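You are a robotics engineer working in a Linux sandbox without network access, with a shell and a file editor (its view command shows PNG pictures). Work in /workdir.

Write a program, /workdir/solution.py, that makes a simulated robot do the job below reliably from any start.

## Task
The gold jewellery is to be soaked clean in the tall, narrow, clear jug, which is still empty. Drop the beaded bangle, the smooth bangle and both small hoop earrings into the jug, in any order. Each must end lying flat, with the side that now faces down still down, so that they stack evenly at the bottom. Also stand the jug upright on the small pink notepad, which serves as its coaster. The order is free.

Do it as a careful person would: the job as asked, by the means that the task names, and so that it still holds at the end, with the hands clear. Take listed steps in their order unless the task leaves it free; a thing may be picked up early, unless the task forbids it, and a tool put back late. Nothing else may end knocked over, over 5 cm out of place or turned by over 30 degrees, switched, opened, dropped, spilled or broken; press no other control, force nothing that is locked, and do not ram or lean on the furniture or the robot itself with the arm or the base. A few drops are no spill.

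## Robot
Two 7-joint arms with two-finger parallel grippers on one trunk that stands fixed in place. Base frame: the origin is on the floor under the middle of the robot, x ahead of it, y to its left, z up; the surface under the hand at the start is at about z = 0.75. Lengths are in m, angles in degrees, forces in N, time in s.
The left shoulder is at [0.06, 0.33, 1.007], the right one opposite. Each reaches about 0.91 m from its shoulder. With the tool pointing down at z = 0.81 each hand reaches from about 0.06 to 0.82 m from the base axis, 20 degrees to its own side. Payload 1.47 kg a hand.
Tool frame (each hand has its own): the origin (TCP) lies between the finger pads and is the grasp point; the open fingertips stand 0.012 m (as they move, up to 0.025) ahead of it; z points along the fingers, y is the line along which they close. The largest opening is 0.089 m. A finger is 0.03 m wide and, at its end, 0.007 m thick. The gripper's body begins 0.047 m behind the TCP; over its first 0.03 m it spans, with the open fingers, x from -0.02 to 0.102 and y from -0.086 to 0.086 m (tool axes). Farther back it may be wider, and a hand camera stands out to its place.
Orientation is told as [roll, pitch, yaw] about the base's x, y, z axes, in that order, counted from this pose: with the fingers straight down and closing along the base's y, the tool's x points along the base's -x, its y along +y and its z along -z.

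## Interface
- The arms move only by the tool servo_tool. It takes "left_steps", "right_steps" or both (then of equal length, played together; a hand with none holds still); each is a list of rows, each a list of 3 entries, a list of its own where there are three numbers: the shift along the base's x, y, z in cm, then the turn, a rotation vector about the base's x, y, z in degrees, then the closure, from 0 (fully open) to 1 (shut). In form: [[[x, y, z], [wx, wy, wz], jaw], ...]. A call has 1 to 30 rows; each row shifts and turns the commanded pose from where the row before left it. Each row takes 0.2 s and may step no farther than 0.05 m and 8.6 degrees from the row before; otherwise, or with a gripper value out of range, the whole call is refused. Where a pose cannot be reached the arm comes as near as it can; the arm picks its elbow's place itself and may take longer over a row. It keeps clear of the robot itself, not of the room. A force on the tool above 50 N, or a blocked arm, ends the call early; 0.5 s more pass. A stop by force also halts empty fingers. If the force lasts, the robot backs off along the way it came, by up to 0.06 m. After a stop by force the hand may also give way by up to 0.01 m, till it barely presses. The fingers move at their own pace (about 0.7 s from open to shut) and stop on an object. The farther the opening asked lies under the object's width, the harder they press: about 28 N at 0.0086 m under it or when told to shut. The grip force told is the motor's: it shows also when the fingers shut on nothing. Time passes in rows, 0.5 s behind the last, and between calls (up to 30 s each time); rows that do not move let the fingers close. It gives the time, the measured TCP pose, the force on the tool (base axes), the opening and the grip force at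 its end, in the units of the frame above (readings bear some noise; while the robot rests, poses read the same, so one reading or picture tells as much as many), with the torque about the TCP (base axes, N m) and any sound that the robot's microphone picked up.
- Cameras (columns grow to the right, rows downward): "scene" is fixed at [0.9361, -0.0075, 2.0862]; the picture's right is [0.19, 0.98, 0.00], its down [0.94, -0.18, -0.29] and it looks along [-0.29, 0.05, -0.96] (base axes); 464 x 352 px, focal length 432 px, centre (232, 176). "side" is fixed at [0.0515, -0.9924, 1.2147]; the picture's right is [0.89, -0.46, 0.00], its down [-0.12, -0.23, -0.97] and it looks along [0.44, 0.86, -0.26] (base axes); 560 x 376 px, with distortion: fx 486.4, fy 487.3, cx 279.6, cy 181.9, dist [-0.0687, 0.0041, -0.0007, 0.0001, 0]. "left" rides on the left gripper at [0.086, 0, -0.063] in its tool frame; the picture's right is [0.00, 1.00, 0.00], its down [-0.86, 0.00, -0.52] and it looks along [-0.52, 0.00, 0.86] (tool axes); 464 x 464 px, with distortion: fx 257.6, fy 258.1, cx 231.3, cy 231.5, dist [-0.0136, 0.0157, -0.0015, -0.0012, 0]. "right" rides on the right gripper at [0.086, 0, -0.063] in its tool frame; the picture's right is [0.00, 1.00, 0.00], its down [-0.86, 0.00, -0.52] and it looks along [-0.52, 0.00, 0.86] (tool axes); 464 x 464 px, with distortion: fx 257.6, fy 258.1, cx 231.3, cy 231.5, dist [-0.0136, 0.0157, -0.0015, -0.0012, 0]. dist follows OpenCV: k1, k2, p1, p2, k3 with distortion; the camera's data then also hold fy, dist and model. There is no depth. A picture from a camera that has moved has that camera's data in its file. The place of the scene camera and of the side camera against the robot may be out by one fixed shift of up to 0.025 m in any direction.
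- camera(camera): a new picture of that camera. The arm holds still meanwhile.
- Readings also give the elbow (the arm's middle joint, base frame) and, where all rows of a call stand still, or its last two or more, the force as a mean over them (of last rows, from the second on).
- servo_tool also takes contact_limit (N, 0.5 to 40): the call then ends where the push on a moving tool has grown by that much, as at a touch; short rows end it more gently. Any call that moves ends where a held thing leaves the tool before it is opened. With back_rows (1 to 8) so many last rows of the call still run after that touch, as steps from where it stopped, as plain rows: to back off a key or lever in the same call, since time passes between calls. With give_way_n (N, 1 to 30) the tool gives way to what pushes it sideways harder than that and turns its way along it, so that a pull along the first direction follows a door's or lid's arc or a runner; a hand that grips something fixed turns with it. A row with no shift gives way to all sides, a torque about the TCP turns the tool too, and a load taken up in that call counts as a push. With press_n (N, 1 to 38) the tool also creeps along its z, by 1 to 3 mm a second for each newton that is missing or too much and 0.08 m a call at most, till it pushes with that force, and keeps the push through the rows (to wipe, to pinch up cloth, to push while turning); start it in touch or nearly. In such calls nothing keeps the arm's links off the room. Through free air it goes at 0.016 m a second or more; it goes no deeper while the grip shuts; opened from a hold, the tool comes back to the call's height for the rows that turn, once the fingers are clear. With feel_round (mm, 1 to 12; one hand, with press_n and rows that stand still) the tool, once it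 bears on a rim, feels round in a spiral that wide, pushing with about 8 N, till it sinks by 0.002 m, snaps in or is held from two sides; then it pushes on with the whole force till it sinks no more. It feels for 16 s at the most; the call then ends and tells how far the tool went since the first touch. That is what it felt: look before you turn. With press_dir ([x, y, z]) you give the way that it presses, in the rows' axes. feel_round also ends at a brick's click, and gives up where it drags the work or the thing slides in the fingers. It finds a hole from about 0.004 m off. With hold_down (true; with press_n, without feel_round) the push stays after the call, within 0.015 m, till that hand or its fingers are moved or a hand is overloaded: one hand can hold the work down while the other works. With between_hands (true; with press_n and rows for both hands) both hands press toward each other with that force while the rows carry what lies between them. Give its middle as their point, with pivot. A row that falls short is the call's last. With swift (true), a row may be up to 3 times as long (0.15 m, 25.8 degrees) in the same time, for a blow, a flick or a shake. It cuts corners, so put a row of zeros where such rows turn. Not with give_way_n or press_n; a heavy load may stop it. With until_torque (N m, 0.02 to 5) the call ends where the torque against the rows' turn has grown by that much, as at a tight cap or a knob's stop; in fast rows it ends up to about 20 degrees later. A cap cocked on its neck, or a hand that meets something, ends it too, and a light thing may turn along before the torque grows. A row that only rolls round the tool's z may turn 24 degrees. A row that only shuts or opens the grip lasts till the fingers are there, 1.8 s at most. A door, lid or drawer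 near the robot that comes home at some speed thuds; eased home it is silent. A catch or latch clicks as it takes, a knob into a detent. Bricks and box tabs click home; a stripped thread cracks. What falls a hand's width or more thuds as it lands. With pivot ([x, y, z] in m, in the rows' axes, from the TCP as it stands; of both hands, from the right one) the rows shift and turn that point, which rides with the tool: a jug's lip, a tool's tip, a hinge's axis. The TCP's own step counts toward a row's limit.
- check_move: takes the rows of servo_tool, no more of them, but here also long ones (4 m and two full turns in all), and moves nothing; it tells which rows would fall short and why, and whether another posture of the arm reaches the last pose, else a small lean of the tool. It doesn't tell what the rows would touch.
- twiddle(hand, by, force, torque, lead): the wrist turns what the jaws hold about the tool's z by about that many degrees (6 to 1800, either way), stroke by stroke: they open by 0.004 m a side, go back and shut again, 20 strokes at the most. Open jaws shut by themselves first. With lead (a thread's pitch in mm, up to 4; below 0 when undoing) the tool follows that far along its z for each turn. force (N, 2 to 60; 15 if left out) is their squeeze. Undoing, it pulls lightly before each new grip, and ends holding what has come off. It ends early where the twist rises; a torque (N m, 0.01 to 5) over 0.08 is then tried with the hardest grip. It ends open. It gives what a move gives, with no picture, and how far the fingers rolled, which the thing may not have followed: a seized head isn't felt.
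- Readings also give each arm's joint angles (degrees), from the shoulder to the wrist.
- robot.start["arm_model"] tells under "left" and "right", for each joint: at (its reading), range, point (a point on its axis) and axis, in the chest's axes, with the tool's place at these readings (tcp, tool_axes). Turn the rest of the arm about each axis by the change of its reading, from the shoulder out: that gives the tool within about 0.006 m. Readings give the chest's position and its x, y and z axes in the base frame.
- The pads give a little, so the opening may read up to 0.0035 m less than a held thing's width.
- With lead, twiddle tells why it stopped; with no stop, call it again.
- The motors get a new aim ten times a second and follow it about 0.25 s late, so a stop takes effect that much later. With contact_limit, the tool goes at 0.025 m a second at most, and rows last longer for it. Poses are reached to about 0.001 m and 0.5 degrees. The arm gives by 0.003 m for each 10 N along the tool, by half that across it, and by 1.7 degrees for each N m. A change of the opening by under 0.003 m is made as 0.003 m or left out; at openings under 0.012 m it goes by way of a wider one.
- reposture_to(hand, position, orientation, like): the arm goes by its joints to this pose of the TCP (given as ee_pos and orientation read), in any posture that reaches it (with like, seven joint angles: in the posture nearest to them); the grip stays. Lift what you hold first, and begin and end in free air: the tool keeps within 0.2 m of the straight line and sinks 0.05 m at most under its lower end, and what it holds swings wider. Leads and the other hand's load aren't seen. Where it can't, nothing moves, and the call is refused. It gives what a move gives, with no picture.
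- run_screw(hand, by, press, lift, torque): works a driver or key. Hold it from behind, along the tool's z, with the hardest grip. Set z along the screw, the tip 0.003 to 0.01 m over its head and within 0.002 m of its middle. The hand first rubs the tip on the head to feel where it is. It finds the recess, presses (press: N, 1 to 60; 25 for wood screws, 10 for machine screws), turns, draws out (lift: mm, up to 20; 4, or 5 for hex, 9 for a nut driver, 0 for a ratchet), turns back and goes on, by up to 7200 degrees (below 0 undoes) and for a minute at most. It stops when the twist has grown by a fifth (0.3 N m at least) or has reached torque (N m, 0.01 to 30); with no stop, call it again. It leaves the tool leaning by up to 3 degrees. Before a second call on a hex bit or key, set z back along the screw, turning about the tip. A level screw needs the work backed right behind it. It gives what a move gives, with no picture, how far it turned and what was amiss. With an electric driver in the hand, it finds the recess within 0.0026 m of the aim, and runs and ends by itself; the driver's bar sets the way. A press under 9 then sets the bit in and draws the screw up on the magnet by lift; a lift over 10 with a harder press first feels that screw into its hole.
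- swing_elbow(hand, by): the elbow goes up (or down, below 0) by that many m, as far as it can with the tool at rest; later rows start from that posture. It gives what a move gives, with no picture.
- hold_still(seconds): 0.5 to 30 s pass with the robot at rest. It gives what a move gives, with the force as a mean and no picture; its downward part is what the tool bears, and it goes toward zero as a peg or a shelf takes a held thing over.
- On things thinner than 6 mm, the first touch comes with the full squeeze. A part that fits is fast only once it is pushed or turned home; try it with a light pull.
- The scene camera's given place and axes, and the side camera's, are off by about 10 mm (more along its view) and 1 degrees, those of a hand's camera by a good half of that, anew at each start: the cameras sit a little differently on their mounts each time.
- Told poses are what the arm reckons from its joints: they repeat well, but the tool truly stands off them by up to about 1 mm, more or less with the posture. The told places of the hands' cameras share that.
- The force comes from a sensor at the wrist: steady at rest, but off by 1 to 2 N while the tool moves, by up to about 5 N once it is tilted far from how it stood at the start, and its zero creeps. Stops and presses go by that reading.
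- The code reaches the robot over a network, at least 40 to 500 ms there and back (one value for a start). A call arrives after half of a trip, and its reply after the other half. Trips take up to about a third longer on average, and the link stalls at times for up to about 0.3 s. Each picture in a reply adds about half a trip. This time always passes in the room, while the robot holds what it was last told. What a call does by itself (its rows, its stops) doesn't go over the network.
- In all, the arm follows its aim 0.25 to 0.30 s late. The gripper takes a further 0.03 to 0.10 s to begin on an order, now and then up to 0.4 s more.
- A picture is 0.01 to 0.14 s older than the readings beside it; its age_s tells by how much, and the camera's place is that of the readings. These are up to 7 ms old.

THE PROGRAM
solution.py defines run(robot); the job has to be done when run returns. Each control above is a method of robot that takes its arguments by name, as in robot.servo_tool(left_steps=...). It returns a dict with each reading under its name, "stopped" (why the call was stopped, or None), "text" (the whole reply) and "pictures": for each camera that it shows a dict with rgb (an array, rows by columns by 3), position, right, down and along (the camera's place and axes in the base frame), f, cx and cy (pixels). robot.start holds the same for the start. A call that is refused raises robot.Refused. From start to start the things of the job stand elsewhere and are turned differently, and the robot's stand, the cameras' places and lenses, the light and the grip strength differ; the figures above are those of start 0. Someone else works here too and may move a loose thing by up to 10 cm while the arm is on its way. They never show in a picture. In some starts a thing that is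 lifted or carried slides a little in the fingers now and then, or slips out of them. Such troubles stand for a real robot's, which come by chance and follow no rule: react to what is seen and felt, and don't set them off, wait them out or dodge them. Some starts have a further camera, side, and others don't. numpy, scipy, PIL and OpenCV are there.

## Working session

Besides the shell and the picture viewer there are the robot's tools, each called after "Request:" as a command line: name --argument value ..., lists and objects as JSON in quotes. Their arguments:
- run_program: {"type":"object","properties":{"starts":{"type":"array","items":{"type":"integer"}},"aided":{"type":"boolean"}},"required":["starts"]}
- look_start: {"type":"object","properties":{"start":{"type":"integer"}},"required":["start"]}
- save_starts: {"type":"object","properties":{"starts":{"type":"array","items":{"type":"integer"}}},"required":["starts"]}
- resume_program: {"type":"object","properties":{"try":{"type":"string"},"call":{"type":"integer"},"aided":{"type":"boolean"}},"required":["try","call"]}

Start 0 reads:
time: 0.0
left_ee_pos: [0.4068, 0.2201, 1.0906]
left_orientation: [0.0, 0.0, 0.0]
left_contact_force: [0.0, 0.0, 0.0]
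left_ft_torque: [0.0, 0.0, 0.0]
left_grip_width: 0.0888
left_finger_force: 0.0
left_joint angles: [36.6, -23.0, -15.0, 118.3, -5.8, 84.0, -156.7]
left_elbow: [0.014, 0.381, 1.2971]
right_ee_pos: [0.4383, -0.1516, 1.0644]
right_orientation: [-0.2, -0.4, 0.3]
right_contact_force: [0.0, 0.0, 0.0]
right_ft_torque: [0.0, 0.0, 0.0]
right_grip_width: 0.0888
right_finger_force: 0.2
right_joint angles: [86.2, -21.2, -51.0, 113.2, -16.9, 80.7, -140.3]
right_elbow: [0.096, -0.407, 1.2921]
chest position: [-0.0, 0.0, 1.0069]
chest axes: [[1.0, 0.0, 0.0], [0.0, 1.0, 0.0], [0.0, 0.0, 1.0]]
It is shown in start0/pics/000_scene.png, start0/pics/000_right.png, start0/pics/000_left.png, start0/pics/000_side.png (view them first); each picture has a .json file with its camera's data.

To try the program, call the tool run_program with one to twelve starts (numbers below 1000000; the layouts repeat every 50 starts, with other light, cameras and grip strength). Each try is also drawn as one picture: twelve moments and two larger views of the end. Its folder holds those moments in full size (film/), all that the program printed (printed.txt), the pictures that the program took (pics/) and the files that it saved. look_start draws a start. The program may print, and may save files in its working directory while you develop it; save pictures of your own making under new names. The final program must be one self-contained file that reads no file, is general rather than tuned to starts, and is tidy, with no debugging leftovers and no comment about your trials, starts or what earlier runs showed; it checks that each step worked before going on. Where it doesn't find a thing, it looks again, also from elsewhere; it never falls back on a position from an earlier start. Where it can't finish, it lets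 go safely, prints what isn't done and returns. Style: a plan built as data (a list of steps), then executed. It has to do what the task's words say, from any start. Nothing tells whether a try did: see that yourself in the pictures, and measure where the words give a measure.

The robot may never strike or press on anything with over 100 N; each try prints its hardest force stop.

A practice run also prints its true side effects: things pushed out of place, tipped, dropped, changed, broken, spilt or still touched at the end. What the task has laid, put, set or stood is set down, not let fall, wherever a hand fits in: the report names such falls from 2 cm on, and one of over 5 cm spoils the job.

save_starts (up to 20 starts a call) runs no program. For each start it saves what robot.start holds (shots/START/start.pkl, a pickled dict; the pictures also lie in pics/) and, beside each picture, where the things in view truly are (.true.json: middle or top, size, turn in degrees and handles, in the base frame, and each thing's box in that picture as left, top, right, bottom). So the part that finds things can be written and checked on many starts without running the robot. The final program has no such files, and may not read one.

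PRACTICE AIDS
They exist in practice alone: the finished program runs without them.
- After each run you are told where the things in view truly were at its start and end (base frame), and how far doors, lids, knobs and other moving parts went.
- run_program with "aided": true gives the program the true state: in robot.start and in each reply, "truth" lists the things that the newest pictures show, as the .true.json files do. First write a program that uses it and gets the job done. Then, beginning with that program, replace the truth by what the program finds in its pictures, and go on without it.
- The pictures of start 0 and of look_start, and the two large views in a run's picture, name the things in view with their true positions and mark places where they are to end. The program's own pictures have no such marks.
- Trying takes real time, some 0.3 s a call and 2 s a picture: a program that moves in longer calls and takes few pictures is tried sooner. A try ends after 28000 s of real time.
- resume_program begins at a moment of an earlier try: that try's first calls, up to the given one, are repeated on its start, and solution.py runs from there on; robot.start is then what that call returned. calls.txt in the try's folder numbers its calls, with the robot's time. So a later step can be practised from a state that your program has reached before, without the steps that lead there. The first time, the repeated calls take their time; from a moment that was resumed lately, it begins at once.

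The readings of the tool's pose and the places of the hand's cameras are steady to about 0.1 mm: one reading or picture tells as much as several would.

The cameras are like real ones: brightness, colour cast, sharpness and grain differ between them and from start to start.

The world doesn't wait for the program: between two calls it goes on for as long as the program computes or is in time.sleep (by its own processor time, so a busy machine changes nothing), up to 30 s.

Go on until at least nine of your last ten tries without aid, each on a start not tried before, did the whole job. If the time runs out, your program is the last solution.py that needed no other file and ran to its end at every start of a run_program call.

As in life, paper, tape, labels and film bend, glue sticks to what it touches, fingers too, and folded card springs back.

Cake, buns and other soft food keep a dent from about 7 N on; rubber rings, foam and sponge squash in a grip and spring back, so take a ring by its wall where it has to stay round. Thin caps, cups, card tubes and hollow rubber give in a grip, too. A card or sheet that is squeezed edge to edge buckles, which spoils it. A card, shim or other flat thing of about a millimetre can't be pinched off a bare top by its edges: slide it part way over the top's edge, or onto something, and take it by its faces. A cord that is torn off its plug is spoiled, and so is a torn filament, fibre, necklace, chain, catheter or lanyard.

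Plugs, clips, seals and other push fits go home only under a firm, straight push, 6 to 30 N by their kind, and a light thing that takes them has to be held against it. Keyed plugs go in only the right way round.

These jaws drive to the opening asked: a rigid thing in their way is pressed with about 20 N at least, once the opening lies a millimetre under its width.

```bash
cd /workdir; ls -laR . | head -50; cat start0/pics/*.json | head -150; nproc; free -g; python3 -V; pip list 2>/dev/null
```

```text
.:
total 16
drwxr-xr-x  4 agent agent 4096 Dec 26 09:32 .
drwxr-xr-x 22 root  root  4096 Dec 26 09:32 ..
drwxr-xr-x  2 agent agent 4096 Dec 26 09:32 pics
drwxr-xr-x  3 agent agent 4096 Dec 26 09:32 start0

./pics:
total 8
drwxr-xr-x 2 agent agent 4096 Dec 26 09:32 .
drwxr-xr-x 4 agent agent 4096 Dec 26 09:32 ..

./start0:
total 12
drwxr-xr-x 3 agent agent 4096 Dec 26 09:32 .
drwxr-xr-x 4 agent agent 4096 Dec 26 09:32 ..
drwxr-xr-x 2 agent agent 4096 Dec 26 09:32 pics

./start0/pics:
total 1224
drwxr-xr-x 2 agent agent   4096 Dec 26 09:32 .
drwxr-xr-x 3 agent agent   4096 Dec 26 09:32 ..
-rw-r--r-- 1 agent agent    273 Jan  1  1970 000_left.json
-rw-r--r-- 1 agent agent 271399 Jan  1  1970 000_left.png
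-rw-r--r-- 1 agent agent    276 Jan  1  1970 000_right.json
-rw-r--r-- 1 agent agent 332858 Jan  1  1970 000_right.png
-rw-r--r-- 1 agent agent    197 Jan  1  1970 000_scene.json
-rw-r--r-- 1 agent agent 265134 Jan  1  1970 000_scene.png
-rw-r--r-- 1 agent agent    277 Jan  1  1970 000_side.json
-rw-r--r-- 1 agent agent 348343 Jan  1  1970 000_side.png
{"position": [0.3209, 0.2209, 1.1543], "right": [-0.0004, 1.0, -0.0001], "down": [0.8559, 0.0003, 0.5172], "along": [0.5172, 0.0, -0.8559], "f": 257.6, "cx": 231.3, "cy": 231.5, "fy": 258.1, "dist": [-0.0136, 0.0157, -0.0015, -0.0012, 0], "model": "radial", "age_s": 0.032}{"position": [0.3514, -0.1515, 1.1263], "right": [-0.0062, 1.0, -0.003], "down": [0.8526, 0.0068, 0.5225], "along": [0.5225, 0.0007, -0.8526], "f": 257.6, "cx": 231.3, "cy": 231.5, "fy": 258.1, "dist": [-0.0136, 0.0157, -0.0015, -0.0012, 0], "model": "radial", "age_s": 0.031}{"position": [0.9361, -0.0075, 2.0862], "right": [0.1855, 0.9826, 0.0], "down": [0.9402, -0.1775, -0.2908], "along": [-0.2858, 0.054, -0.9568], "f": 432.0, "cx": 232.0, "cy": 176.0, "age_s": 0.019}{"position": [0.0515, -0.9924, 1.2147], "right": [0.8893, -0.4573, 0.0], "down": [-0.1167, -0.2269, -0.9669], "along": [0.4421, 0.8599, -0.2552], "f": 486.4, "cx": 279.6, "cy": 181.9, "fy": 487.3, "dist": [-0.0687, 0.0041, -0.0007, 0.0001, 0], "model": "radial", "age_s": 0.03}2
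               total        used        free      shared  buff/cache   available
Mem:               3           0           3           0           0           3
Swap:              0           0           0
Python 3.13.15
```

View /workdir/start0/pics/000_scene.png

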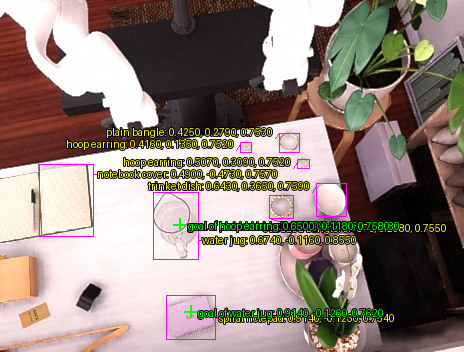

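View /workdir/start0/pics/000_right.png

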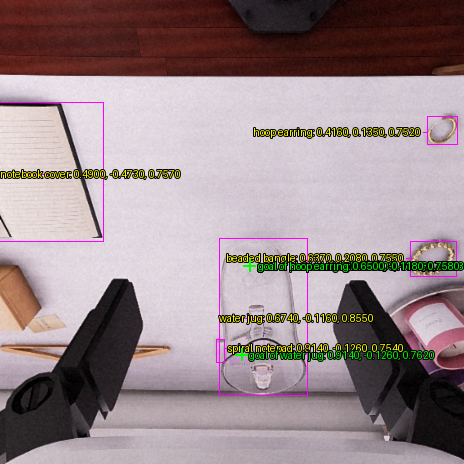

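View /workdir/start0/pics/000_left.png

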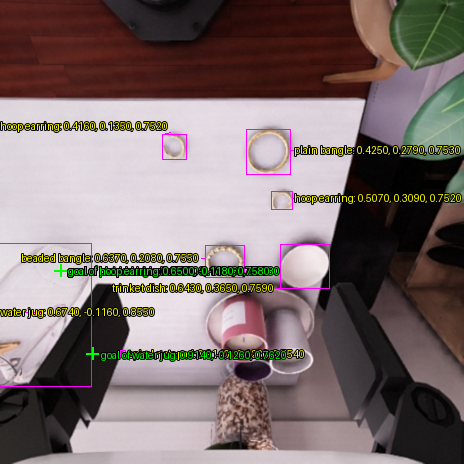

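View /workdir/start0/pics/000_side.png

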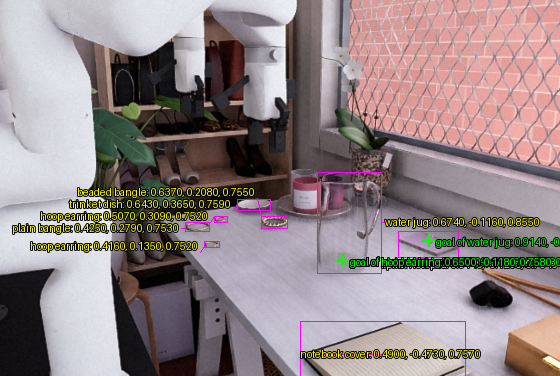

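Request:
save_starts --starts '[0,1,2,3,4,5,6,7,8,9,10,11,12,13,14,15,16,17,18,19]'

```text
shots/0: start.pkl, pics/000_scene.true.json, pics/000_right.true.json, pics/000_left.true.json, pics/000_side.true.json
shots/1: start.pkl, pics/000_scene.true.json, pics/000_right.true.json, pics/000_left.true.json, pics/000_side.true.json
shots/2: start.pkl, pics/000_scene.true.json, pics/000_right.true.json, pics/000_left.true.json, pics/000_side.true.json
shots/3: start.pkl, pics/000_scene.true.json, pics/000_right.true.json, pics/000_left.true.json, pics/000_side.true.json
shots/4: start.pkl, pics/000_scene.true.json, pics/000_right.true.json, pics/000_left.true.json, pics/000_side.true.json
shots/5: start.pkl, pics/000_scene.true.json, pics/000_right.true.json, pics/000_left.true.json, pics/000_side.true.json
shots/6: start.pkl, pics/000_scene.true.json, pics/000_right.true.json, pics/000_left.true.json, pics/000_side.true.json
shots/7: start.pkl, pics/000_scene.true.json, pics/000_right.true.json, pics/000_left.true.json, pics/000_side.true.json
shots/8: start.pkl, pics/000_scene.true.json, pics/000_right.true.json, pics/000_left.true.json, pics/000_side.true.json
shots/9: start.pkl, pics/000_scene.true.json, pics/000_right.true.json, pics/000_left.true.json, pics/000_side.true.json
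shots/10: start.pkl, pics/000_scene.true.json, pics/000_right.true.json, pics/000_left.true.json, pics/000_side.true.json
shots/11: start.pkl, pics/000_scene.true.json, pics/000_right.true.json, pics/000_left.true.json, pics/000_side.true.json
shots/12: start.pkl, pics/000_scene.true.json, pics/000_right.true.json, pics/000_left.true.json, pics/000_side.true.json
shots/13: start.pkl, pics/000_scene.true.json, pics/000_right.true.json, pics/000_left.true.json, pics/000_side.true.json
shots/14: start.pkl, pics/000_scene.true.json, pics/000_right.true.json, pics/000_left.true.json, pics/000_side.true.json
shots/15: start.pkl, pics/000_scene.true.json, pics/000_right.true.json, pics/000_left.true.json, pics/000_side.true.json
shots/16: start.pkl, pics/000_scene.true.json, pics/000_right.true.json, pics/000_left.true.json, pics/000_side.true.json
shots/17: start.pkl, pics/000_scene.true.json, pics/000_right.true.json, pics/000_left.true.json, pics/000_side.true.json
shots/18: start.pkl, pics/000_scene.true.json, pics/000_right.true.json, pics/000_left.true.json, pics/000_side.true.json
shots/19: start.pkl, pics/000_scene.true.json, pics/000_right.true.json, pics/000_left.true.json, pics/000_side.true.json
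```

```bash
cd /workdir; ls -R shots | head -40; python3 -c "
import numpy, scipy, cv2, PIL; print(numpy.__version__, scipy.__version__, cv2.__version__, PIL.__version__)
import importlib
for m in ['matplotlib','sklearn','torch','skimage','mujoco','numba']:
    try: importlib.import_module(m); print(m,'ok')
    except Exception as e: print(m,'no')
"; which gcc g++ cc
```

```text
shots:
0
1
10
11
12
13
14
15
16
17
18
19
2
3
4
5
6
7
8
9

shots/0:
pics
start.pkl

shots/0/pics:
000_left.json
000_left.png
000_left.true.json
000_right.json
000_right.png
000_right.true.json
000_scene.json
000_scene.png
000_scene.true.json
000_side.json
000_side.png
000_side.true.json

2.3.5 1.16.1 4.12.0 12.3.0
matplotlib no
sklearn no
torch no
skimage no
mujoco ok
numba nowhich: no gcc in (/usr/local/sbin:/usr/local/bin:/usr/sbin:/usr/bin:/sbin:/bin)
which: no g++ in (/usr/local/sbin:/usr/local/bin:/usr/sbin:/usr/bin:/sbin:/bin)
which: no cc in (/usr/local/sbin:/usr/local/bin:/usr/sbin:/usr/bin:/sbin:/bin)
```

```bash
cd /workdir; cat shots/0/pics/000_scene.true.json; echo; python3 -c "
import pickle
d=pickle.load(open('shots/0/start.pkl','rb'))
for k,v in d.items():
    if k=='pictures':
        for c,p in v.items(): print(c,{a:(b if a!='rgb' else b.shape) for a,b in p.items()})
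    else: print(k,':',v)
"
```

```text
{"time_s": 0.0, "things": [{"name": "beaded bangle", "centre": [0.637, 0.208, 0.755], "size": [0.083, 0.083, 0.014], "yaw": -100.0, "tilt": 0, "foot_top_z": [0.748, 0.763], "box": [269, 195, 293, 218]}, {"name": "jug", "top": [0.65, -0.118, 0.758], "size": [0.079, 0.079], "yaw": 5.0}, {"name": "plain bangle", "centre": [0.425, 0.279, 0.753], "size": [0.072, 0.072, 0.008], "yaw": -108.0, "tilt": 0, "foot_top_z": [0.749, 0.757], "box": [279, 133, 299, 152]}, {"name": "hoop earring", "centre": [0.507, 0.309, 0.752], "size": [0.035, 0.038, 0.006], "yaw": 4.0, "tilt": 0, "foot_top_z": [0.749, 0.755], "box": [297, 159, 309, 168]}, {"name": "hoop earring", "centre": [0.416, 0.135, 0.752], "size": [0.035, 0.038, 0.006], "yaw": -126.0, "tilt": 0, "foot_top_z": [0.749, 0.755], "box": [240, 142, 251, 152]}, {"name": "water jug", "centre": [0.674, -0.116, 0.855], "size": [0.175, 0.119, 0.21], "yaw": 5.0, "tilt": 0, "foot_top_z": [0.75, 0.96], "handles": [[0.754, -0.109, 0.884]], "box": [153, 192, 198, 259]}, {"name": "spiral notepad", "centre": [0.914, -0.126, 0.754], "size": [0.125, 0.088, 0.009], "yaw": 98.0, "tilt": 0, "foot_top_z": [0.75, 0.759], "box": [166, 295, 215, 339]}, {"name": "trinket dish", "centre": [0.643, 0.365, 0.759], "size": [0.108, 0.092, 0.018], "yaw": 0.0, "tilt": 0, "foot_top_z": [0.75, 0.768], "box": [316, 183, 346, 216]}, {"name": "notebook cover", "centre": [0.49, -0.473, 0.757], "handles": [[0.49, -0.393, 0.754]], "moves": "turns", "axis": [1.0, 0.0, 0.0], "pivot": [0.49, -0.545, 0.764], "now": 0.0, "shut_open": [178.0, 0.0], "box": [39, 164, 93, 236]}]}
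stopped : None
text : time: 0.0
left_ee_pos: [0.4068, 0.2201, 1.0906]
left_orientation: [0.0, 0.0, 0.0]
left_contact_force: [0.0, 0.0, 0.0]
left_ft_torque: [0.0, 0.0, 0.0]
left_grip_width: 0.0888
left_finger_force: 0.0
left_joint angles: [36.6, -23.0, -15.0, 118.3, -5.8, 84.0, -156.7]
left_elbow: [0.014, 0.381, 1.2971]
right_ee_pos: [0.4383, -0.1516, 1.0644]
right_orientation: [-0.2, -0.4, 0.3]
right_contact_force: [0.0, 0.0, 0.0]
right_ft_torque: [0.0, 0.0, 0.0]
right_grip_width: 0.0888
right_finger_force: 0.2
right_joint angles: [86.2, -21.2, -51.0, 113.2, -16.9, 80.7, -140.3]
right_elbow: [0.096, -0.407, 1.2921]
chest position: [-0.0, 0.0, 1.0069]
chest axes: [[1.0, 0.0, 0.0], [0.0, 1.0, 0.0], [0.0, 0.0, 1.0]]
time : 0.0
left_ee_pos : [0.4068, 0.2201, 1.0906]
left_orientation : [0.0, 0.0, 0.0]
left_contact_force : [0.0, 0.0, 0.0]
left_ft_torque : [0.0, 0.0, 0.0]
left_grip_width : 0.0888
left_finger_force : 0.0
left_joint angles : [36.6, -23.0, -15.0, 118.3, -5.8, 84.0, -156.7]
left_elbow : [0.014, 0.381, 1.2971]
right_ee_pos : [0.4383, -0.1516, 1.0644]
right_orientation : [-0.2, -0.4, 0.3]
right_contact_force : [0.0, 0.0, 0.0]
right_ft_torque : [0.0, 0.0, 0.0]
right_grip_width : 0.0888
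right_finger_force : 0.2
right_joint angles : [86.2, -21.2, -51.0, 113.2, -16.9, 80.7, -140.3]
right_elbow : [0.096, -0.407, 1.2921]
chest position : [-0.0, 0.0, 1.0069]
chest axes : [[1.0, 0.0, 0.0], [0.0, 1.0, 0.0], [0.0, 0.0, 1.0]]
scene {'position': array([ 0.9361, -0.0075,  2.0862]), 'right': array([0.1855, 0.9826, 0.    ]), 'down': array([ 0.9402, -0.1775, -0.2908]), 'along': array([-0.2858,  0.054 , -0.9568]), 'f': 432.0, 'cx': 232.0, 'cy': 176.0, 'age_s': 0.019, 'rgb': (352, 464, 3)}
right {'position': array([ 0.3514, -0.1515,  1.1263]), 'right': array([-0.0062,  1.    , -0.003 ]), 'down': array([0.8526, 0.0068, 0.5225]), 'along': array([ 5.225e-01,  7.000e-04, -8.526e-01]), 'f': 257.6, 'cx': 231.3, 'cy': 231.5, 'fy': 258.1, 'dist': array([-0.0136,  0.0157, -0.0015, -0.0012,  0.    ]), 'model': 'radial', 'age_s': 0.031, 'rgb': (464, 464, 3)}
left {'position': array([0.3209, 0.2209, 1.1543]), 'right': array([-4.e-04,  1.e+00, -1.e-04]), 'down': array([8.559e-01, 3.000e-04, 5.172e-01]), 'along': array([ 0.5172,  0.    , -0.8559]), 'f': 257.6, 'cx': 231.3, 'cy': 231.5, 'fy': 258.1, 'dist': array([-0.0136,  0.0157, -0.0015, -0.0012,  0.    ]), 'model': 'radial', 'age_s': 0.032, 'rgb': (464, 464, 3)}
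side {'position': array([ 0.0515, -0.9924,  1.2147]), 'right': array([ 0.8893, -0.4573,  0.    ]), 'down': array([-0.1167, -0.2269, -0.9669]), 'along': array([ 0.4421,  0.8599, -0.2552]), 'f': 486.4, 'cx': 279.6, 'cy': 181.9, 'fy': 487.3, 'dist': array([-0.0687,  0.0041, -0.0007,  0.0001,  0.    ]), 'model': 'radial', 'age_s': 0.03, 'rgb': (376, 560, 3)}
arm_model : {'left': {'at': [36.62, -22.95, -15.02, 118.29, -5.82, 83.98, -156.66], 'range': [[-175.0, 175.0], [-116.0, 118.0], [-175.0, 175.0], [-3.0, 181.0], [-175.0, 175.0], [-95.0, 178.0], [-175.0, 175.0]], 'point': [[0.06, 0.33, 0.0], [0.06, 0.33, 0.0], [-0.0317, 0.3982, 0.2698], [0.0139, 0.3812, 0.2896], [0.3371, 0.2502, 0.3304], [0.3371, 0.2502, 0.3304], [0.4069, 0.2201, 0.2334]], 'axis': [[0.0, 0.0, -1.0], [0.5965, 0.8026, 0.0], [0.313, -0.2326, -0.9208], [0.3846, 0.9176, -0.1011], [-0.913, 0.3942, 0.1047], [0.3964, 0.9181, -0.0002], [-0.0001, 0.0002, 1.0]], 'slides': [False, False, False, False, False, False, False], 'tcp': [0.4069, 0.2201, 0.0836], 'tool_axes': [[-1.0, 0.0001, 0.0], [0.0001, 1.0, -0.0002], [0.0001, -0.0002, -1.0]]}, 'right': {'at': [86.25, -21.16, -50.99, 113.25, -16.88, 80.65, -140.35], 'range': [[-175.0, 175.0], [-116.0, 118.0], [-175.0, 175.0], [-3.0, 181.0], [-175.0, 175.0], [-95.0, 178.0], [-175.0, 175.0]], 'point': [[0.06, -0.33, 0.0], [0.06, -0.33, 0.0], [0.0531, -0.4355, 0.2733], [0.0958, -0.4074, 0.2852], [0.3783, -0.1997, 0.304], [0.3783, -0.1997, 0.304], [0.4372, -0.1512, 0.2072]], 'axis': [[0.0, 0.0, 1.0], [-0.9979, 0.0655, 0.0], [-0.0236, -0.3601, 0.9326], [-0.5806, 0.7644, 0.2804], [0.7571, 0.6336, -0.1594], [-0.6426, 0.7662, -0.0065], [0.0065, -0.003, -1.0]], 'slides': [False, False, False, False, False, False, False], 'tcp': [0.4382, -0.1516, 0.0574], 'tool_axes': [[-1.0, -0.0058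, -0.0065], [-0.0058, 1.0, -0.003], [0.0065, -0.003, -1.0]]}}
```

```bash
cd /workdir; cat > montage.py <<'E'
import sys,cv2,numpy as np
def montage(files,cols,scale=1.0,labels=None):
    ims=[]
    for i,f in enumerate(files):
        im=cv2.imread(f) if isinstance(f,str) else f
        if im is None: continue
        im=cv2.resize(im,None,fx=scale,fy=scale,interpolation=cv2.INTER_CUBIC if scale>1 else cv2.INTER_AREA)
        lab=labels[i] if labels else (f if isinstance(f,str) else str(i))
        cv2.putText(im,str(lab)[-34:],(3,14),0,0.45,(0,0,0),3);cv2.putText(im,str(lab)[-34:],(3,14),0,0.45,(0,255,255),1)
        ims.append(im)
    h=max(i.shape[0] for i in ims);w=max(i.shape[1] for i in ims)
    rows=(len(ims)+cols-1)//cols
    M=np.zeros((rows*h,cols*w,3),np.uint8)
    for k,im in enumerate(ims): M[k//cols*h:k//cols*h+im.shape[0],k%cols*w:k%cols*w+im.shape[1]]=im
    return M
if __name__=='__main__':
    cv2.imwrite(sys.argv[1],montage(sys.argv[4:],int(sys.argv[2]),float(sys.argv[3])))
E
python3 montage.py /tmp/m.png 4 1 shots/{0,1,2,3,4,5,6,7,8,9,10,11}/pics/000_scene.png
python3 - <<'E'
import json,glob
for s in range(20):
    d=json.load(open(f'/workdir/shots/{s}/pics/000_scene.true.json'))
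    print(s, type(d))
    break
E
```

```text
0 <class 'dict'>
```

View /tmp/m.png

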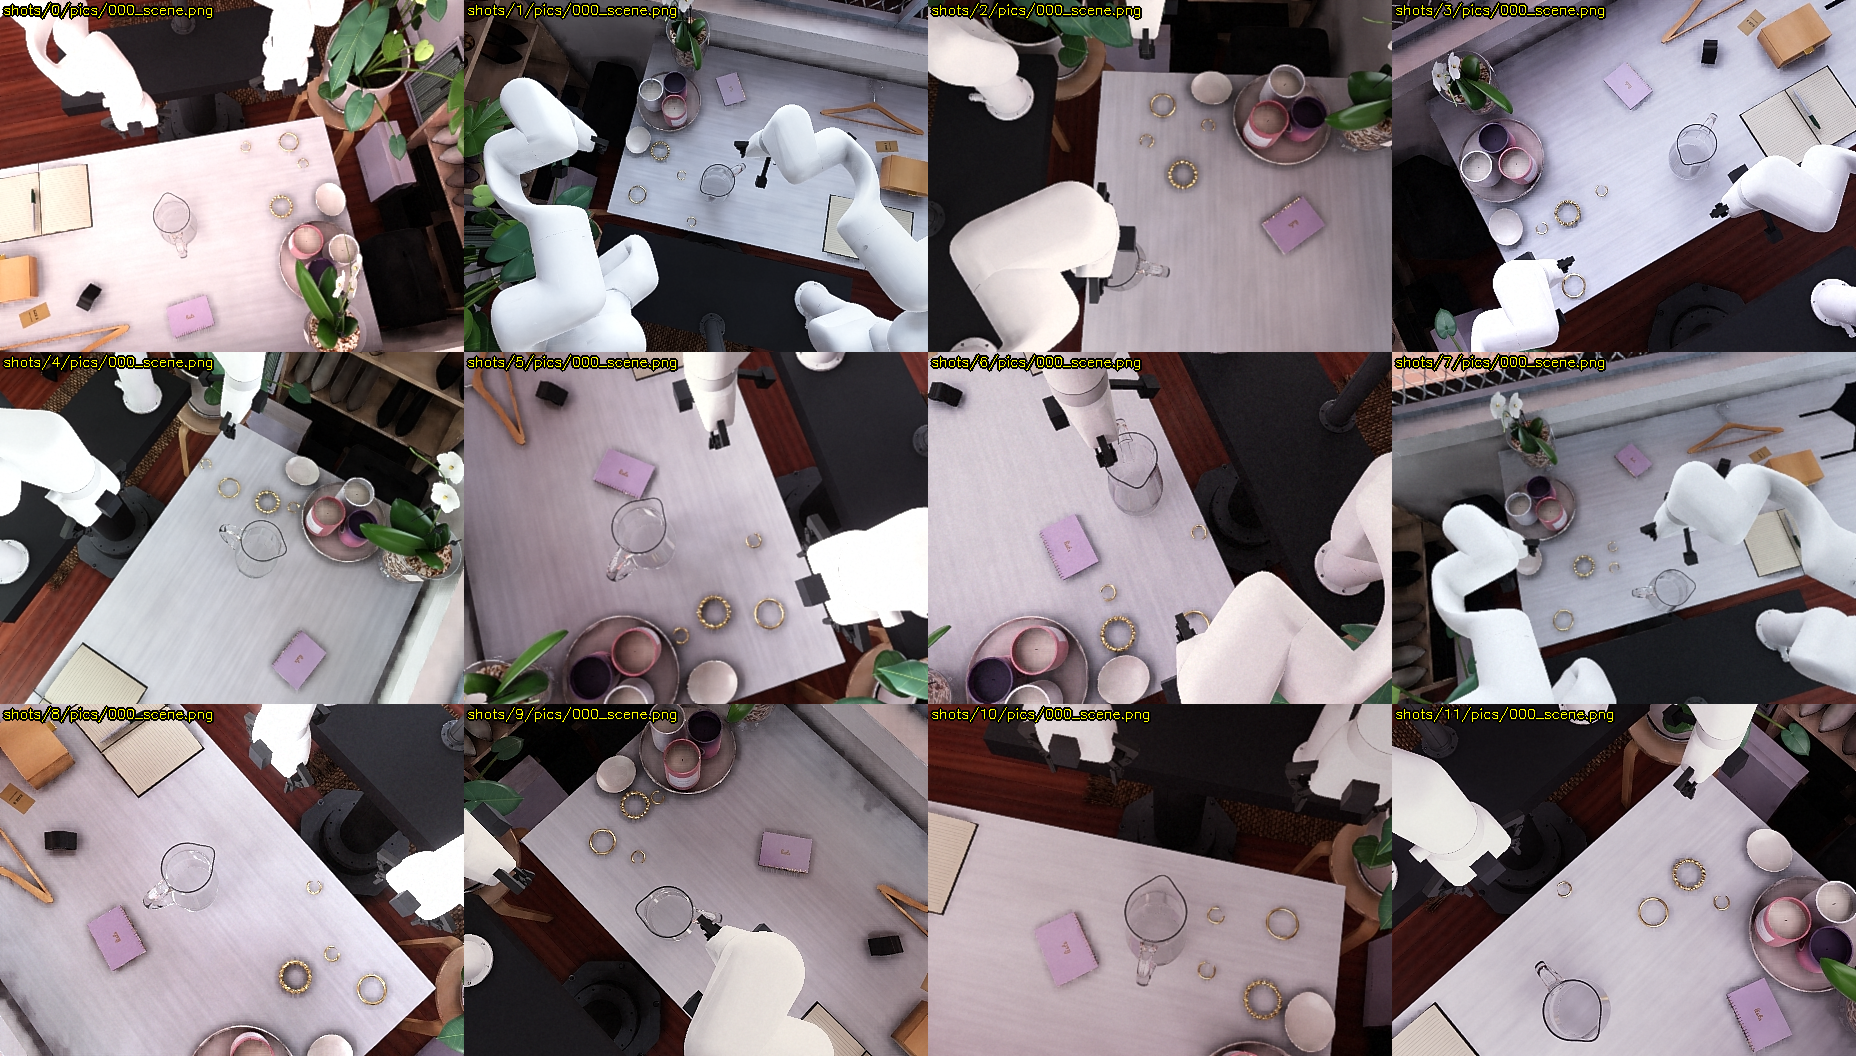

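Request:
save_starts --starts '[20,21,22,23,24,25,26,27,28,29,30,31,32,33,34,35,36,37,38,39]'

```text
shots/20: start.pkl, pics/000_scene.true.json, pics/000_right.true.json, pics/000_left.true.json, pics/000_side.true.json
shots/21: start.pkl, pics/000_scene.true.json, pics/000_right.true.json, pics/000_left.true.json, pics/000_side.true.json
shots/22: start.pkl, pics/000_scene.true.json, pics/000_right.true.json, pics/000_left.true.json, pics/000_side.true.json
shots/23: start.pkl, pics/000_scene.true.json, pics/000_right.true.json, pics/000_left.true.json, pics/000_side.true.json
shots/24: start.pkl, pics/000_scene.true.json, pics/000_right.true.json, pics/000_left.true.json, pics/000_side.true.json
shots/25: start.pkl, pics/000_scene.true.json, pics/000_right.true.json, pics/000_left.true.json, pics/000_side.true.json
shots/26: start.pkl, pics/000_scene.true.json, pics/000_right.true.json, pics/000_left.true.json, pics/000_side.true.json
shots/27: start.pkl, pics/000_scene.true.json, pics/000_right.true.json, pics/000_left.true.json, pics/000_side.true.json
shots/28: start.pkl, pics/000_scene.true.json, pics/000_right.true.json, pics/000_left.true.json, pics/000_side.true.json
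shots/29: start.pkl, pics/000_scene.true.json, pics/000_right.true.json, pics/000_left.true.json, pics/000_side.true.json
shots/30: start.pkl, pics/000_scene.true.json, pics/000_right.true.json, pics/000_left.true.json, pics/000_side.true.json
shots/31: start.pkl, pics/000_scene.true.json, pics/000_right.true.json, pics/000_left.true.json, pics/000_side.true.json
shots/32: start.pkl, pics/000_scene.true.json, pics/000_right.true.json, pics/000_left.true.json, pics/000_side.true.json
shots/33: start.pkl, pics/000_scene.true.json, pics/000_right.true.json, pics/000_left.true.json, pics/000_side.true.json
shots/34: start.pkl, pics/000_scene.true.json, pics/000_right.true.json, pics/000_left.true.json, pics/000_side.true.json
shots/35: start.pkl, pics/000_scene.true.json, pics/000_right.true.json, pics/000_left.true.json, pics/000_side.true.json
shots/36: start.pkl, pics/000_scene.true.json, pics/000_right.true.json, pics/000_left.true.json, pics/000_side.true.json
shots/37: start.pkl, pics/000_scene.true.json, pics/000_right.true.json, pics/000_left.true.json, pics/000_side.true.json
shots/38: start.pkl, pics/000_scene.true.json, pics/000_right.true.json, pics/000_left.true.json, pics/000_side.true.json
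shots/39: start.pkl, pics/000_scene.true.json, pics/000_right.true.json, pics/000_left.true.json, pics/000_side.true.json
```

```bash
cd /workdir; cat > truth.py <<'E'
import json,glob,pickle,numpy as np
def things(s):
    out=[]
    for f in sorted(glob.glob(f'/workdir/shots/{s}/pics/*.true.json')):
        for t in json.load(open(f))['things']:
            key=(t['name'],tuple(t.get('centre',t.get('top'))))
            if key not in [(o['name'],tuple(o.get('centre',o.get('top')))) for o in out]: out.append(t)
    return out
def start(s): return pickle.load(open(f'/workdir/shots/{s}/start.pkl','rb'))
if __name__=='__main__':
  for s in range(40):
    T=things(s);d=start(s)
    line=f'{s:2d} {"S" if "side" in d["pictures"] else "-"} '
    for n in ['jug','spiral notepad','beaded bangle','plain bangle','hoop earring','trinket dish']:
        for t in T:
            if t['name']==n:
                c=t.get('centre',t.get('top'))
                line+=f"{n[:3]}({c[0]:.2f},{c[1]:.2f}" + (f",{c[2]:.3f},{t['yaw']:.0f}) " if n in('jug','spiral notepad') else ') ')
    print(line)
  sz={}
  for s in range(40):
    for t in things(s): sz.setdefault(t['name'],set()).add(tuple(t.get('size',[])))
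  print(sz)
E
python3 truth.py
```

```text
 0 S jug(0.65,-0.12,0.758,5) spi(0.91,-0.13,0.754,98) bea(0.64,0.21) pla(0.42,0.28) hoo(0.51,0.31) hoo(0.42,0.14) tri(0.64,0.36) 
 1 S jug(0.37,0.09,0.758,-45) spi(0.78,0.11,0.754,30) bea(0.47,0.33) pla(0.29,0.37) hoo(0.40,0.22) hoo(0.24,0.15) tri(0.49,0.41) 
 2 S jug(0.38,-0.10,0.758,-10) spi(0.79,0.01,0.754,-144) bea(0.52,0.13) pla(0.47,0.32) hoo(0.59,0.27) hoo(0.43,0.22) tri(0.59,0.36) 
 3 S jug(0.60,-0.18,0.758,-61) spi(0.89,-0.15,0.754,12) bea(0.64,0.19) pla(0.46,0.28) hoo(0.64,0.28) hoo(0.65,0.08) tri(0.69,0.36) 
 4 S spi(0.90,-0.12,0.754,-101) bea(0.60,0.22) pla(0.48,0.20) hoo(0.68,0.25) hoo(0.37,0.23) tri(0.64,0.36) 
 5 S jug(0.63,0.04,0.758,37) spi(0.64,-0.15,0.754,139) bea(0.54,0.22) pla(0.42,0.27) hoo(0.63,0.25) hoo(0.40,0.10) tri(0.59,0.36) 
 6 S jug(0.42,0.00,0.758,-96) spi(0.60,0.06,0.754,96) bea(0.57,0.28) pla(0.42,0.32) hoo(0.56,0.19) hoo(0.33,0.14) tri(0.59,0.36) 
 7 S jug(0.26,-0.01,0.758,80) spi(0.78,-0.04,0.754,-154) bea(0.42,0.23) pla(0.27,0.34) hoo(0.47,0.12) hoo(0.39,0.13) tri(0.49,0.41) 
 8 S jug(0.68,-0.12,0.758,-5) spi(0.89,-0.14,0.754,-98) bea(0.63,0.19) pla(0.52,0.32) hoo(0.54,0.20) hoo(0.46,0.06) tri(0.69,0.36) 
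 9 S jug(0.49,0.05,0.758,-51) spi(0.81,-0.03,0.754,-55) bea(0.62,0.33) pla(0.50,0.31) hoo(0.68,0.30) hoo(0.53,0.22) 
10 S jug(0.55,0.05,0.758,0) spi(0.61,-0.12,0.754,-141) bea(0.62,0.28) pla(0.46,0.29) hoo(0.59,0.16) hoo(0.48,0.16) tri(0.64,0.36) 
11 S jug(0.61,-0.17,0.758,177) spi(0.87,0.09,0.754,-20) bea(0.56,0.20) pla(0.56,0.08) hoo(0.65,0.20) hoo(0.39,-0.03) tri(0.64,0.36) 
12 S jug(0.68,-0.07,0.758,151) spi(0.88,-0.05,0.754,8) bea(0.56,0.15) pla(0.46,0.30) hoo(0.46,0.17) hoo(0.37,0.33) tri(0.64,0.36) 
13 S jug(0.63,0.00,0.758,-86) spi(0.85,0.02,0.754,6) bea(0.58,0.30) pla(0.42,0.30) hoo(0.59,0.21) hoo(0.45,0.18) tri(0.64,0.41) 
14 S jug(0.55,-0.03,0.758,-1) spi(0.82,0.02,0.754,145) bea(0.54,0.17) pla(0.41,0.28) hoo(0.66,0.09) hoo(0.35,-0.01) tri(0.59,0.36) 
15 S jug(0.65,-0.07,0.758,-74) spi(0.86,0.05,0.754,34) bea(0.67,0.22) pla(0.47,0.33) hoo(0.59,0.38) hoo(0.47,0.15) tri(0.69,0.41) 
16 S spi(0.75,-0.17,0.754,-41) bea(0.56,0.18) pla(0.41,0.32) hoo(0.69,0.12) hoo(0.45,0.22) tri(0.59,0.36) 
17 S jug(0.45,0.08,0.758,-137) spi(0.83,0.12,0.754,176) bea(0.62,0.33) pla(0.54,0.22) hoo(0.63,0.24) hoo(0.53,0.33) tri(0.64,0.41) 
18 S jug(0.70,-0.17,0.758,-93) spi(0.84,-0.01,0.754,-166) bea(0.67,0.28) pla(0.45,0.19) hoo(0.73,0.25) hoo(0.57,0.15) tri(0.69,0.36) 
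19 S jug(0.57,-0.08,0.758,151) spi(0.79,-0.03,0.754,-120) bea(0.59,0.18) pla(0.41,0.15) hoo(0.50,0.17) hoo(0.41,0.01) tri(0.64,0.36) 
20 S jug(0.55,-0.05,0.758,79) spi(0.79,-0.02,0.754,-150) bea(0.64,0.24) pla(0.44,0.27) hoo(0.58,0.15) hoo(0.66,0.15) tri(0.69,0.36) 
21 S jug(0.56,-0.03,0.758,34) spi(0.80,-0.02,0.754,41) bea(0.50,0.20) pla(0.36,0.30) hoo(0.61,0.23) hoo(0.34,0.10) tri(0.59,0.36) 
22 S jug(0.60,0.05,0.758,-140) spi(0.83,-0.20,0.754,-179) bea(0.62,0.24) pla(0.40,0.28) hoo(0.76,0.02) hoo(0.51,0.30) tri(0.64,0.36) 
23 S jug(0.59,-0.09,0.758,-158) spi(0.86,-0.17,0.754,96) bea(0.62,0.28) pla(0.43,0.09) hoo(0.51,0.16) hoo(0.53,0.22) tri(0.64,0.36) 
24 S jug(0.60,-0.06,0.758,-70) spi(0.84,-0.13,0.754,137) bea(0.55,0.37) pla(0.49,0.22) hoo(0.69,0.20) hoo(0.58,0.21) 
25 S spi(0.89,-0.01,0.754,56) bea(0.60,0.15) pla(0.42,0.28) hoo(0.52,0.33) hoo(0.45,-0.01) tri(0.64,0.36) 
26 S jug(0.36,-0.13,0.758,-3) spi(0.76,0.11,0.754,-164) bea(0.47,0.33) pla(0.33,0.35) hoo(0.47,0.14) hoo(0.42,0.21) tri(0.49,0.41) 
27 S jug(0.54,-0.14,0.758,-15) spi(0.79,0.01,0.754,179) bea(0.60,0.11) pla(0.42,0.29) hoo(0.56,0.22) hoo(0.38,0.04) tri(0.64,0.36) 
28 S jug(0.55,-0.12,0.758,-121) spi(0.84,0.07,0.754,-64) bea(0.51,0.26) pla(0.58,0.10) hoo(0.69,0.19) hoo(0.48,0.06) tri(0.69,0.36) 
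29 S jug(0.56,-0.00,0.758,38) spi(0.80,-0.03,0.754,126) bea(0.67,0.33) pla(0.47,0.29) hoo(0.58,0.27) hoo(0.59,0.16) tri(0.69,0.41) 
30 S jug(0.54,-0.15,0.758,12) spi(0.74,0.02,0.754,115) bea(0.54,0.19) pla(0.35,0.16) hoo(0.62,0.22) hoo(0.36,0.04) tri(0.59,0.36) 
31 S spi(0.62,-0.05,0.754,-138) bea(0.59,0.30) pla(0.47,0.37) hoo(0.86,0.14) hoo(0.49,0.27) tri(0.64,0.41) 
32 S jug(0.48,-0.19,0.758,49) spi(0.82,-0.04,0.754,-152) bea(0.59,0.26) pla(0.40,0.10) hoo(0.49,0.30) hoo(0.39,0.01) tri(0.64,0.36) 
33 S jug(0.61,-0.02,0.758,117) spi(0.79,0.05,0.754,-22) bea(0.55,0.19) pla(0.43,0.32) hoo(0.65,0.26) hoo(0.41,0.19) tri(0.64,0.36) 
34 S jug(0.39,-0.15,0.758,-7) spi(0.76,0.14,0.754,178) bea(0.41,0.25) pla(0.25,0.36) hoo(0.61,0.15) hoo(0.38,0.38) tri(0.49,0.41) 
35 S jug(0.46,-0.10,0.758,128) spi(0.83,0.08,0.754,69) bea(0.46,0.12) pla(0.45,0.30) hoo(0.57,0.24) hoo(0.46,0.21) tri(0.59,0.41) 
36 S jug(0.53,-0.12,0.758,13) spi(0.76,-0.18,0.754,-135) bea(0.65,0.24) pla(0.45,0.31) hoo(0.73,0.25) hoo(0.43,0.18) tri(0.69,0.36) 
37 S jug(0.43,-0.12,0.758,-124) spi(0.66,-0.13,0.754,-116) bea(0.59,0.20) pla(0.50,0.33) hoo(0.68,0.25) hoo(0.41,0.34) tri(0.64,0.36) 
38 S jug(0.59,-0.02,0.758,-94) spi(0.78,-0.13,0.754,-159) bea(0.57,0.17) pla(0.45,0.27) hoo(0.68,0.25) hoo(0.44,0.03) tri(0.64,0.36) 
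39 S jug(0.53,-0.13,0.758,41) spi(0.87,-0.15,0.754,103) bea(0.62,0.28) pla(0.55,0.15) hoo(0.66,0.12) hoo(0.40,-0.06) 
{'beaded bangle': {(0.083, 0.083, 0.014)}, 'jug': {(0.079, 0.079)}, 'plain bangle': {(0.072, 0.072, 0.008)}, 'hoop earring': {(0.035, 0.038, 0.006)}, 'water jug': {(0.175, 0.119, 0.21)}, 'spiral notepad': {(0.125, 0.088, 0.009)}, 'trinket dish': {(0.108, 0.092, 0.018)}, 'notebook cover': {()}, 'scented candle': {(0.086, 0.086, 0.088), (0.088, 0.088, 0.1), (0.086, 0.086, 0.1)}, 'round tray': {(0.252, 0.249, 0.015)}, 'orchid vase': {(0.284, 0.148, 0.494)}}
```

```bash
cd /workdir; python3 montage.py /tmp/m.png 4 1 shots/{1,2,3,4,5,6,7,8}/pics/000_left.png shots/{1,2,3,4}/pics/000_right.png;  python3 montage.py /tmp/m2.png 3 1.1 shots/{1,2,3,4,5,6,7,8,9}/pics/000_side.png; python3 - <<'E'
from truth import *
for s in [1,7,31,13,18]:
    print(s)
    for t in things(s): print('  ',{k:v for k,v in t.items() if k!='box'})
    d=start(s); print(d['left_ee_pos'],d['right_ee_pos'],d['chest position'],d['chest axes'])
E
```

```text
1
   {'name': 'beaded bangle', 'centre': [0.472, 0.325, 0.755], 'size': [0.083, 0.083, 0.014], 'yaw': 0.0, 'tilt': 0, 'foot_top_z': [0.748, 0.763]}
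   {'name': 'jug', 'top': [0.373, 0.094, 0.758], 'size': [0.079, 0.079], 'yaw': -45.0}
   {'name': 'plain bangle', 'centre': [0.29, 0.368, 0.753], 'size': [0.072, 0.072, 0.008], 'yaw': -144.0, 'tilt': 0, 'foot_top_z': [0.749, 0.757]}
   {'name': 'hoop earring', 'centre': [0.397, 0.224, 0.752], 'size': [0.035, 0.038, 0.006], 'yaw': -83.0, 'tilt': 0, 'foot_top_z': [0.749, 0.755]}
   {'name': 'hoop earring', 'centre': [0.236, 0.148, 0.752], 'size': [0.035, 0.038, 0.006], 'yaw': 139.0, 'tilt': 0, 'foot_top_z': [0.749, 0.755]}
   {'name': 'water jug', 'centre': [0.39, 0.077, 0.855], 'size': [0.175, 0.119, 0.21], 'yaw': -45.0, 'tilt': 0, 'foot_top_z': [0.75, 0.96], 'handles': [[0.447, 0.02, 0.884]]}
   {'name': 'spiral notepad', 'centre': [0.78, 0.109, 0.754], 'size': [0.125, 0.088, 0.009], 'yaw': 30.0, 'tilt': 0, 'foot_top_z': [0.75, 0.759]}
   {'name': 'trinket dish', 'centre': [0.493, 0.415, 0.759], 'size': [0.108, 0.092, 0.018], 'yaw': 0.0, 'tilt': 0, 'foot_top_z': [0.75, 0.768]}
   {'name': 'scented candle', 'centre': [0.618, 0.297, 0.806], 'size': [0.088, 0.088, 0.1], 'yaw': -40.0, 'tilt': 0, 'foot_top_z': [0.756, 0.856]}
   {'name': 'scented candle', 'centre': [0.662, 0.392, 0.806], 'size': [0.086, 0.086, 0.1], 'yaw': 0.0, 'tilt': 0, 'foot_top_z': [0.756, 0.856]}
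[0.3724, 0.4662, 1.0732] [0.4629, -0.0073, 0.9989] [-0.0001, -0.0001, 1.007] [[1.0, 0.0, 0.0], [0.0, 1.0, 0.0], [0.0, 0.0, 1.0]]
7
   {'name': 'beaded bangle', 'centre': [0.425, 0.234, 0.755], 'size': [0.083, 0.083, 0.014], 'yaw': -132.0, 'tilt': 0, 'foot_top_z': [0.748, 0.763]}
   {'name': 'jug', 'top': [0.262, -0.006, 0.758], 'size': [0.079, 0.079], 'yaw': 80.0}
   {'name': 'plain bangle', 'centre': [0.266, 0.338, 0.753], 'size': [0.072, 0.072, 0.008], 'yaw': 27.0, 'tilt': 0, 'foot_top_z': [0.749, 0.757]}
   {'name': 'hoop earring', 'centre': [0.466, 0.121, 0.752], 'size': [0.035, 0.038, 0.006], 'yaw': -74.0, 'tilt': 0, 'foot_top_z': [0.749, 0.755]}
   {'name': 'hoop earring', 'centre': [0.393, 0.133, 0.752], 'size': [0.035, 0.038, 0.006], 'yaw': -167.0, 'tilt': 0, 'foot_top_z': [0.749, 0.755]}
   {'name': 'water jug', 'centre': [0.266, 0.018, 0.855], 'size': [0.175, 0.119, 0.21], 'yaw': 80.0, 'tilt': 0, 'foot_top_z': [0.75, 0.96], 'handles': [[0.28, 0.097, 0.884]]}
   {'name': 'spiral notepad', 'centre': [0.78, -0.041, 0.754], 'size': [0.125, 0.088, 0.009], 'yaw': -154.0, 'tilt': 0, 'foot_top_z': [0.75, 0.759]}
   {'name': 'trinket dish', 'centre': [0.493, 0.415, 0.759], 'size': [0.108, 0.092, 0.018], 'yaw': 0.0, 'tilt': 0, 'foot_top_z': [0.75, 0.768]}
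   {'name': 'scented candle', 'centre': [0.618, 0.297, 0.806], 'size': [0.088, 0.088, 0.1], 'yaw': -40.0, 'tilt': 0, 'foot_top_z': [0.756, 0.856]}
   {'name': 'scented candle', 'centre': [0.662, 0.392, 0.806], 'size': [0.086, 0.086, 0.1], 'yaw': 0.0, 'tilt': 0, 'foot_top_z': [0.756, 0.856]}
   {'name': 'round tray', 'centre': [0.675, 0.338, 0.757], 'size': [0.252, 0.249, 0.015], 'yaw': 0.0, 'tilt': 0, 'foot_top_z': [0.75, 0.765]}
   {'name': 'scented candle', 'centre': [0.715, 0.318, 0.8], 'size': [0.086, 0.086, 0.088], 'yaw': -75.0, 'tilt': 0, 'foot_top_z': [0.756, 0.844]}
   {'name': 'orchid vase', 'centre': [0.797, 0.298, 0.997], 'size': [0.284, 0.148, 0.494], 'yaw': 0.0, 'tilt': 0, 'foot_top_z': [0.75, 1.244]}
[0.4481, 0.3866, 0.9991] [0.3907, -0.0261, 1.0704] [0.0, 0.0002, 1.0071] [[1.0, 0.0, 0.0], [0.0, 1.0, 0.0], [0.0, 0.0, 1.0]]
31
   {'name': 'beaded bangle', 'centre': [0.594, 0.303, 0.755], 'size': [0.083, 0.083, 0.014], 'yaw': -158.0, 'tilt': 0, 'foot_top_z': [0.748, 0.763]}
   {'name': 'plain bangle', 'centre': [0.471, 0.366, 0.753], 'size': [0.072, 0.072, 0.008], 'yaw': -37.0, 'tilt': 0, 'foot_top_z': [0.749, 0.757]}
   {'name': 'hoop earring', 'centre': [0.858, 0.138, 0.752], 'size': [0.035, 0.038, 0.006], 'yaw': 122.0, 'tilt': 0, 'foot_top_z': [0.749, 0.755]}
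   {'name': 'hoop earring', 'centre': [0.493, 0.271, 0.752], 'size': [0.035, 0.038, 0.006], 'yaw': 153.0, 'tilt': 0, 'foot_top_z': [0.749, 0.755]}
   {'name': 'water jug', 'centre': [0.437, 0.086, 0.855], 'size': [0.175, 0.119, 0.21], 'yaw': 95.0, 'tilt': 0, 'foot_top_z': [0.75, 0.96], 'handles': [[0.43, 0.166, 0.884]]}
   {'name': 'spiral notepad', 'centre': [0.625, -0.054, 0.754], 'size': [0.125, 0.088, 0.009], 'yaw': -138.0, 'tilt': 0, 'foot_top_z': [0.75, 0.759]}
   {'name': 'trinket dish', 'centre': [0.643, 0.415, 0.759], 'size': [0.108, 0.092, 0.018], 'yaw': 0.0, 'tilt': 0, 'foot_top_z': [0.75, 0.768]}
[0.4703, 0.4673, 1.091] [0.3909, -0.0254, 1.0764] [-0.0001, 0.0001, 1.0069] [[1.0, 0.0, 0.0], [0.0, 1.0, 0.0], [0.0, 0.0, 1.0]]
13
   {'name': 'beaded bangle', 'centre': [0.584, 0.296, 0.755], 'size': [0.083, 0.083, 0.014], 'yaw': -84.0, 'tilt': 0, 'foot_top_z': [0.748, 0.763]}
   {'name': 'jug', 'top': [0.628, 0.003, 0.758], 'size': [0.079, 0.079], 'yaw': -86.0}
   {'name': 'plain bangle', 'centre': [0.42, 0.303, 0.753], 'size': [0.072, 0.072, 0.008], 'yaw': -101.0, 'tilt': 0, 'foot_top_z': [0.749, 0.757]}
   {'name': 'hoop earring', 'centre': [0.586, 0.211, 0.752], 'size': [0.035, 0.038, 0.006], 'yaw': 27.0, 'tilt': 0, 'foot_top_z': [0.749, 0.755]}
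   {'name': 'hoop earring', 'centre': [0.45, 0.178, 0.752], 'size': [0.035, 0.038, 0.006], 'yaw': -95.0, 'tilt': 0, 'foot_top_z': [0.749, 0.755]}
   {'name': 'water jug', 'centre': [0.63, -0.021, 0.855], 'size': [0.175, 0.119, 0.21], 'yaw': -86.0, 'tilt': 0, 'foot_top_z': [0.75, 0.96], 'handles': [[0.635, -0.101, 0.884]]}
   {'name': 'spiral notepad', 'centre': [0.85, 0.017, 0.754], 'size': [0.125, 0.088, 0.009], 'yaw': 6.0, 'tilt': 0, 'foot_top_z': [0.75, 0.759]}
   {'name': 'trinket dish', 'centre': [0.643, 0.415, 0.759], 'size': [0.108, 0.092, 0.018], 'yaw': 0.0, 'tilt': 0, 'foot_top_z': [0.75, 0.768]}
   {'name': 'scented candle', 'centre': [0.768, 0.297, 0.806], 'size': [0.088, 0.088, 0.1], 'yaw': -40.0, 'tilt': 0, 'foot_top_z': [0.756, 0.856]}
[0.4187, 0.3304, 1.0215] [0.3847, -0.0708, 1.0907] [0.0002, 0.0, 1.007] [[1.0, 0.0, 0.0], [0.0, 1.0, 0.0], [0.0, 0.0, 1.0]]
18
   {'name': 'beaded bangle', 'centre': [0.672, 0.275, 0.755], 'size': [0.083, 0.083, 0.014], 'yaw': 0.0, 'tilt': 0, 'foot_top_z': [0.748, 0.763]}
   {'name': 'jug', 'top': [0.696, -0.168, 0.758], 'size': [0.079, 0.079], 'yaw': -93.0}
   {'name': 'plain bangle', 'centre': [0.453, 0.191, 0.753], 'size': [0.072, 0.072, 0.008], 'yaw': -128.0, 'tilt': 0, 'foot_top_z': [0.749, 0.757]}
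   {'name': 'hoop earring', 'centre': [0.727, 0.25, 0.752], 'size': [0.035, 0.038, 0.006], 'yaw': 0.0, 'tilt': 0, 'foot_top_z': [0.749, 0.755]}
   {'name': 'hoop earring', 'centre': [0.572, 0.154, 0.752], 'size': [0.035, 0.038, 0.006], 'yaw': 158.0, 'tilt': 0, 'foot_top_z': [0.749, 0.755]}
   {'name': 'water jug', 'centre': [0.695, -0.192, 0.855], 'size': [0.175, 0.119, 0.21], 'yaw': -93.0, 'tilt': 0, 'foot_top_z': [0.75, 0.96], 'handles': [[0.69, -0.272, 0.884]]}
   {'name': 'spiral notepad', 'centre': [0.839, -0.008, 0.754], 'size': [0.125, 0.088, 0.009], 'yaw': -166.0, 'tilt': 0, 'foot_top_z': [0.75, 0.759]}
   {'name': 'trinket dish', 'centre': [0.693, 0.365, 0.759], 'size': [0.108, 0.092, 0.018], 'yaw': 0.0, 'tilt': 0, 'foot_top_z': [0.75, 0.768]}
   {'name': 'scented candle', 'centre': [0.818, 0.247, 0.806], 'size': [0.088, 0.088, 0.1], 'yaw': -40.0, 'tilt': 0, 'foot_top_z': [0.756, 0.856]}
   {'name': 'scented candle', 'centre': [0.862, 0.342, 0.806], 'size': [0.086, 0.086, 0.1], 'yaw': 0.0, 'tilt': 0, 'foot_top_z': [0.756, 0.856]}
[0.4921, 0.3176, 1.0364] [0.4434, -0.1306, 1.0414] [-0.0, -0.0001, 1.007] [[1.0, 0.0, 0.0], [0.0, 1.0, 0.0], [0.0, 0.0, 1.0]]
```

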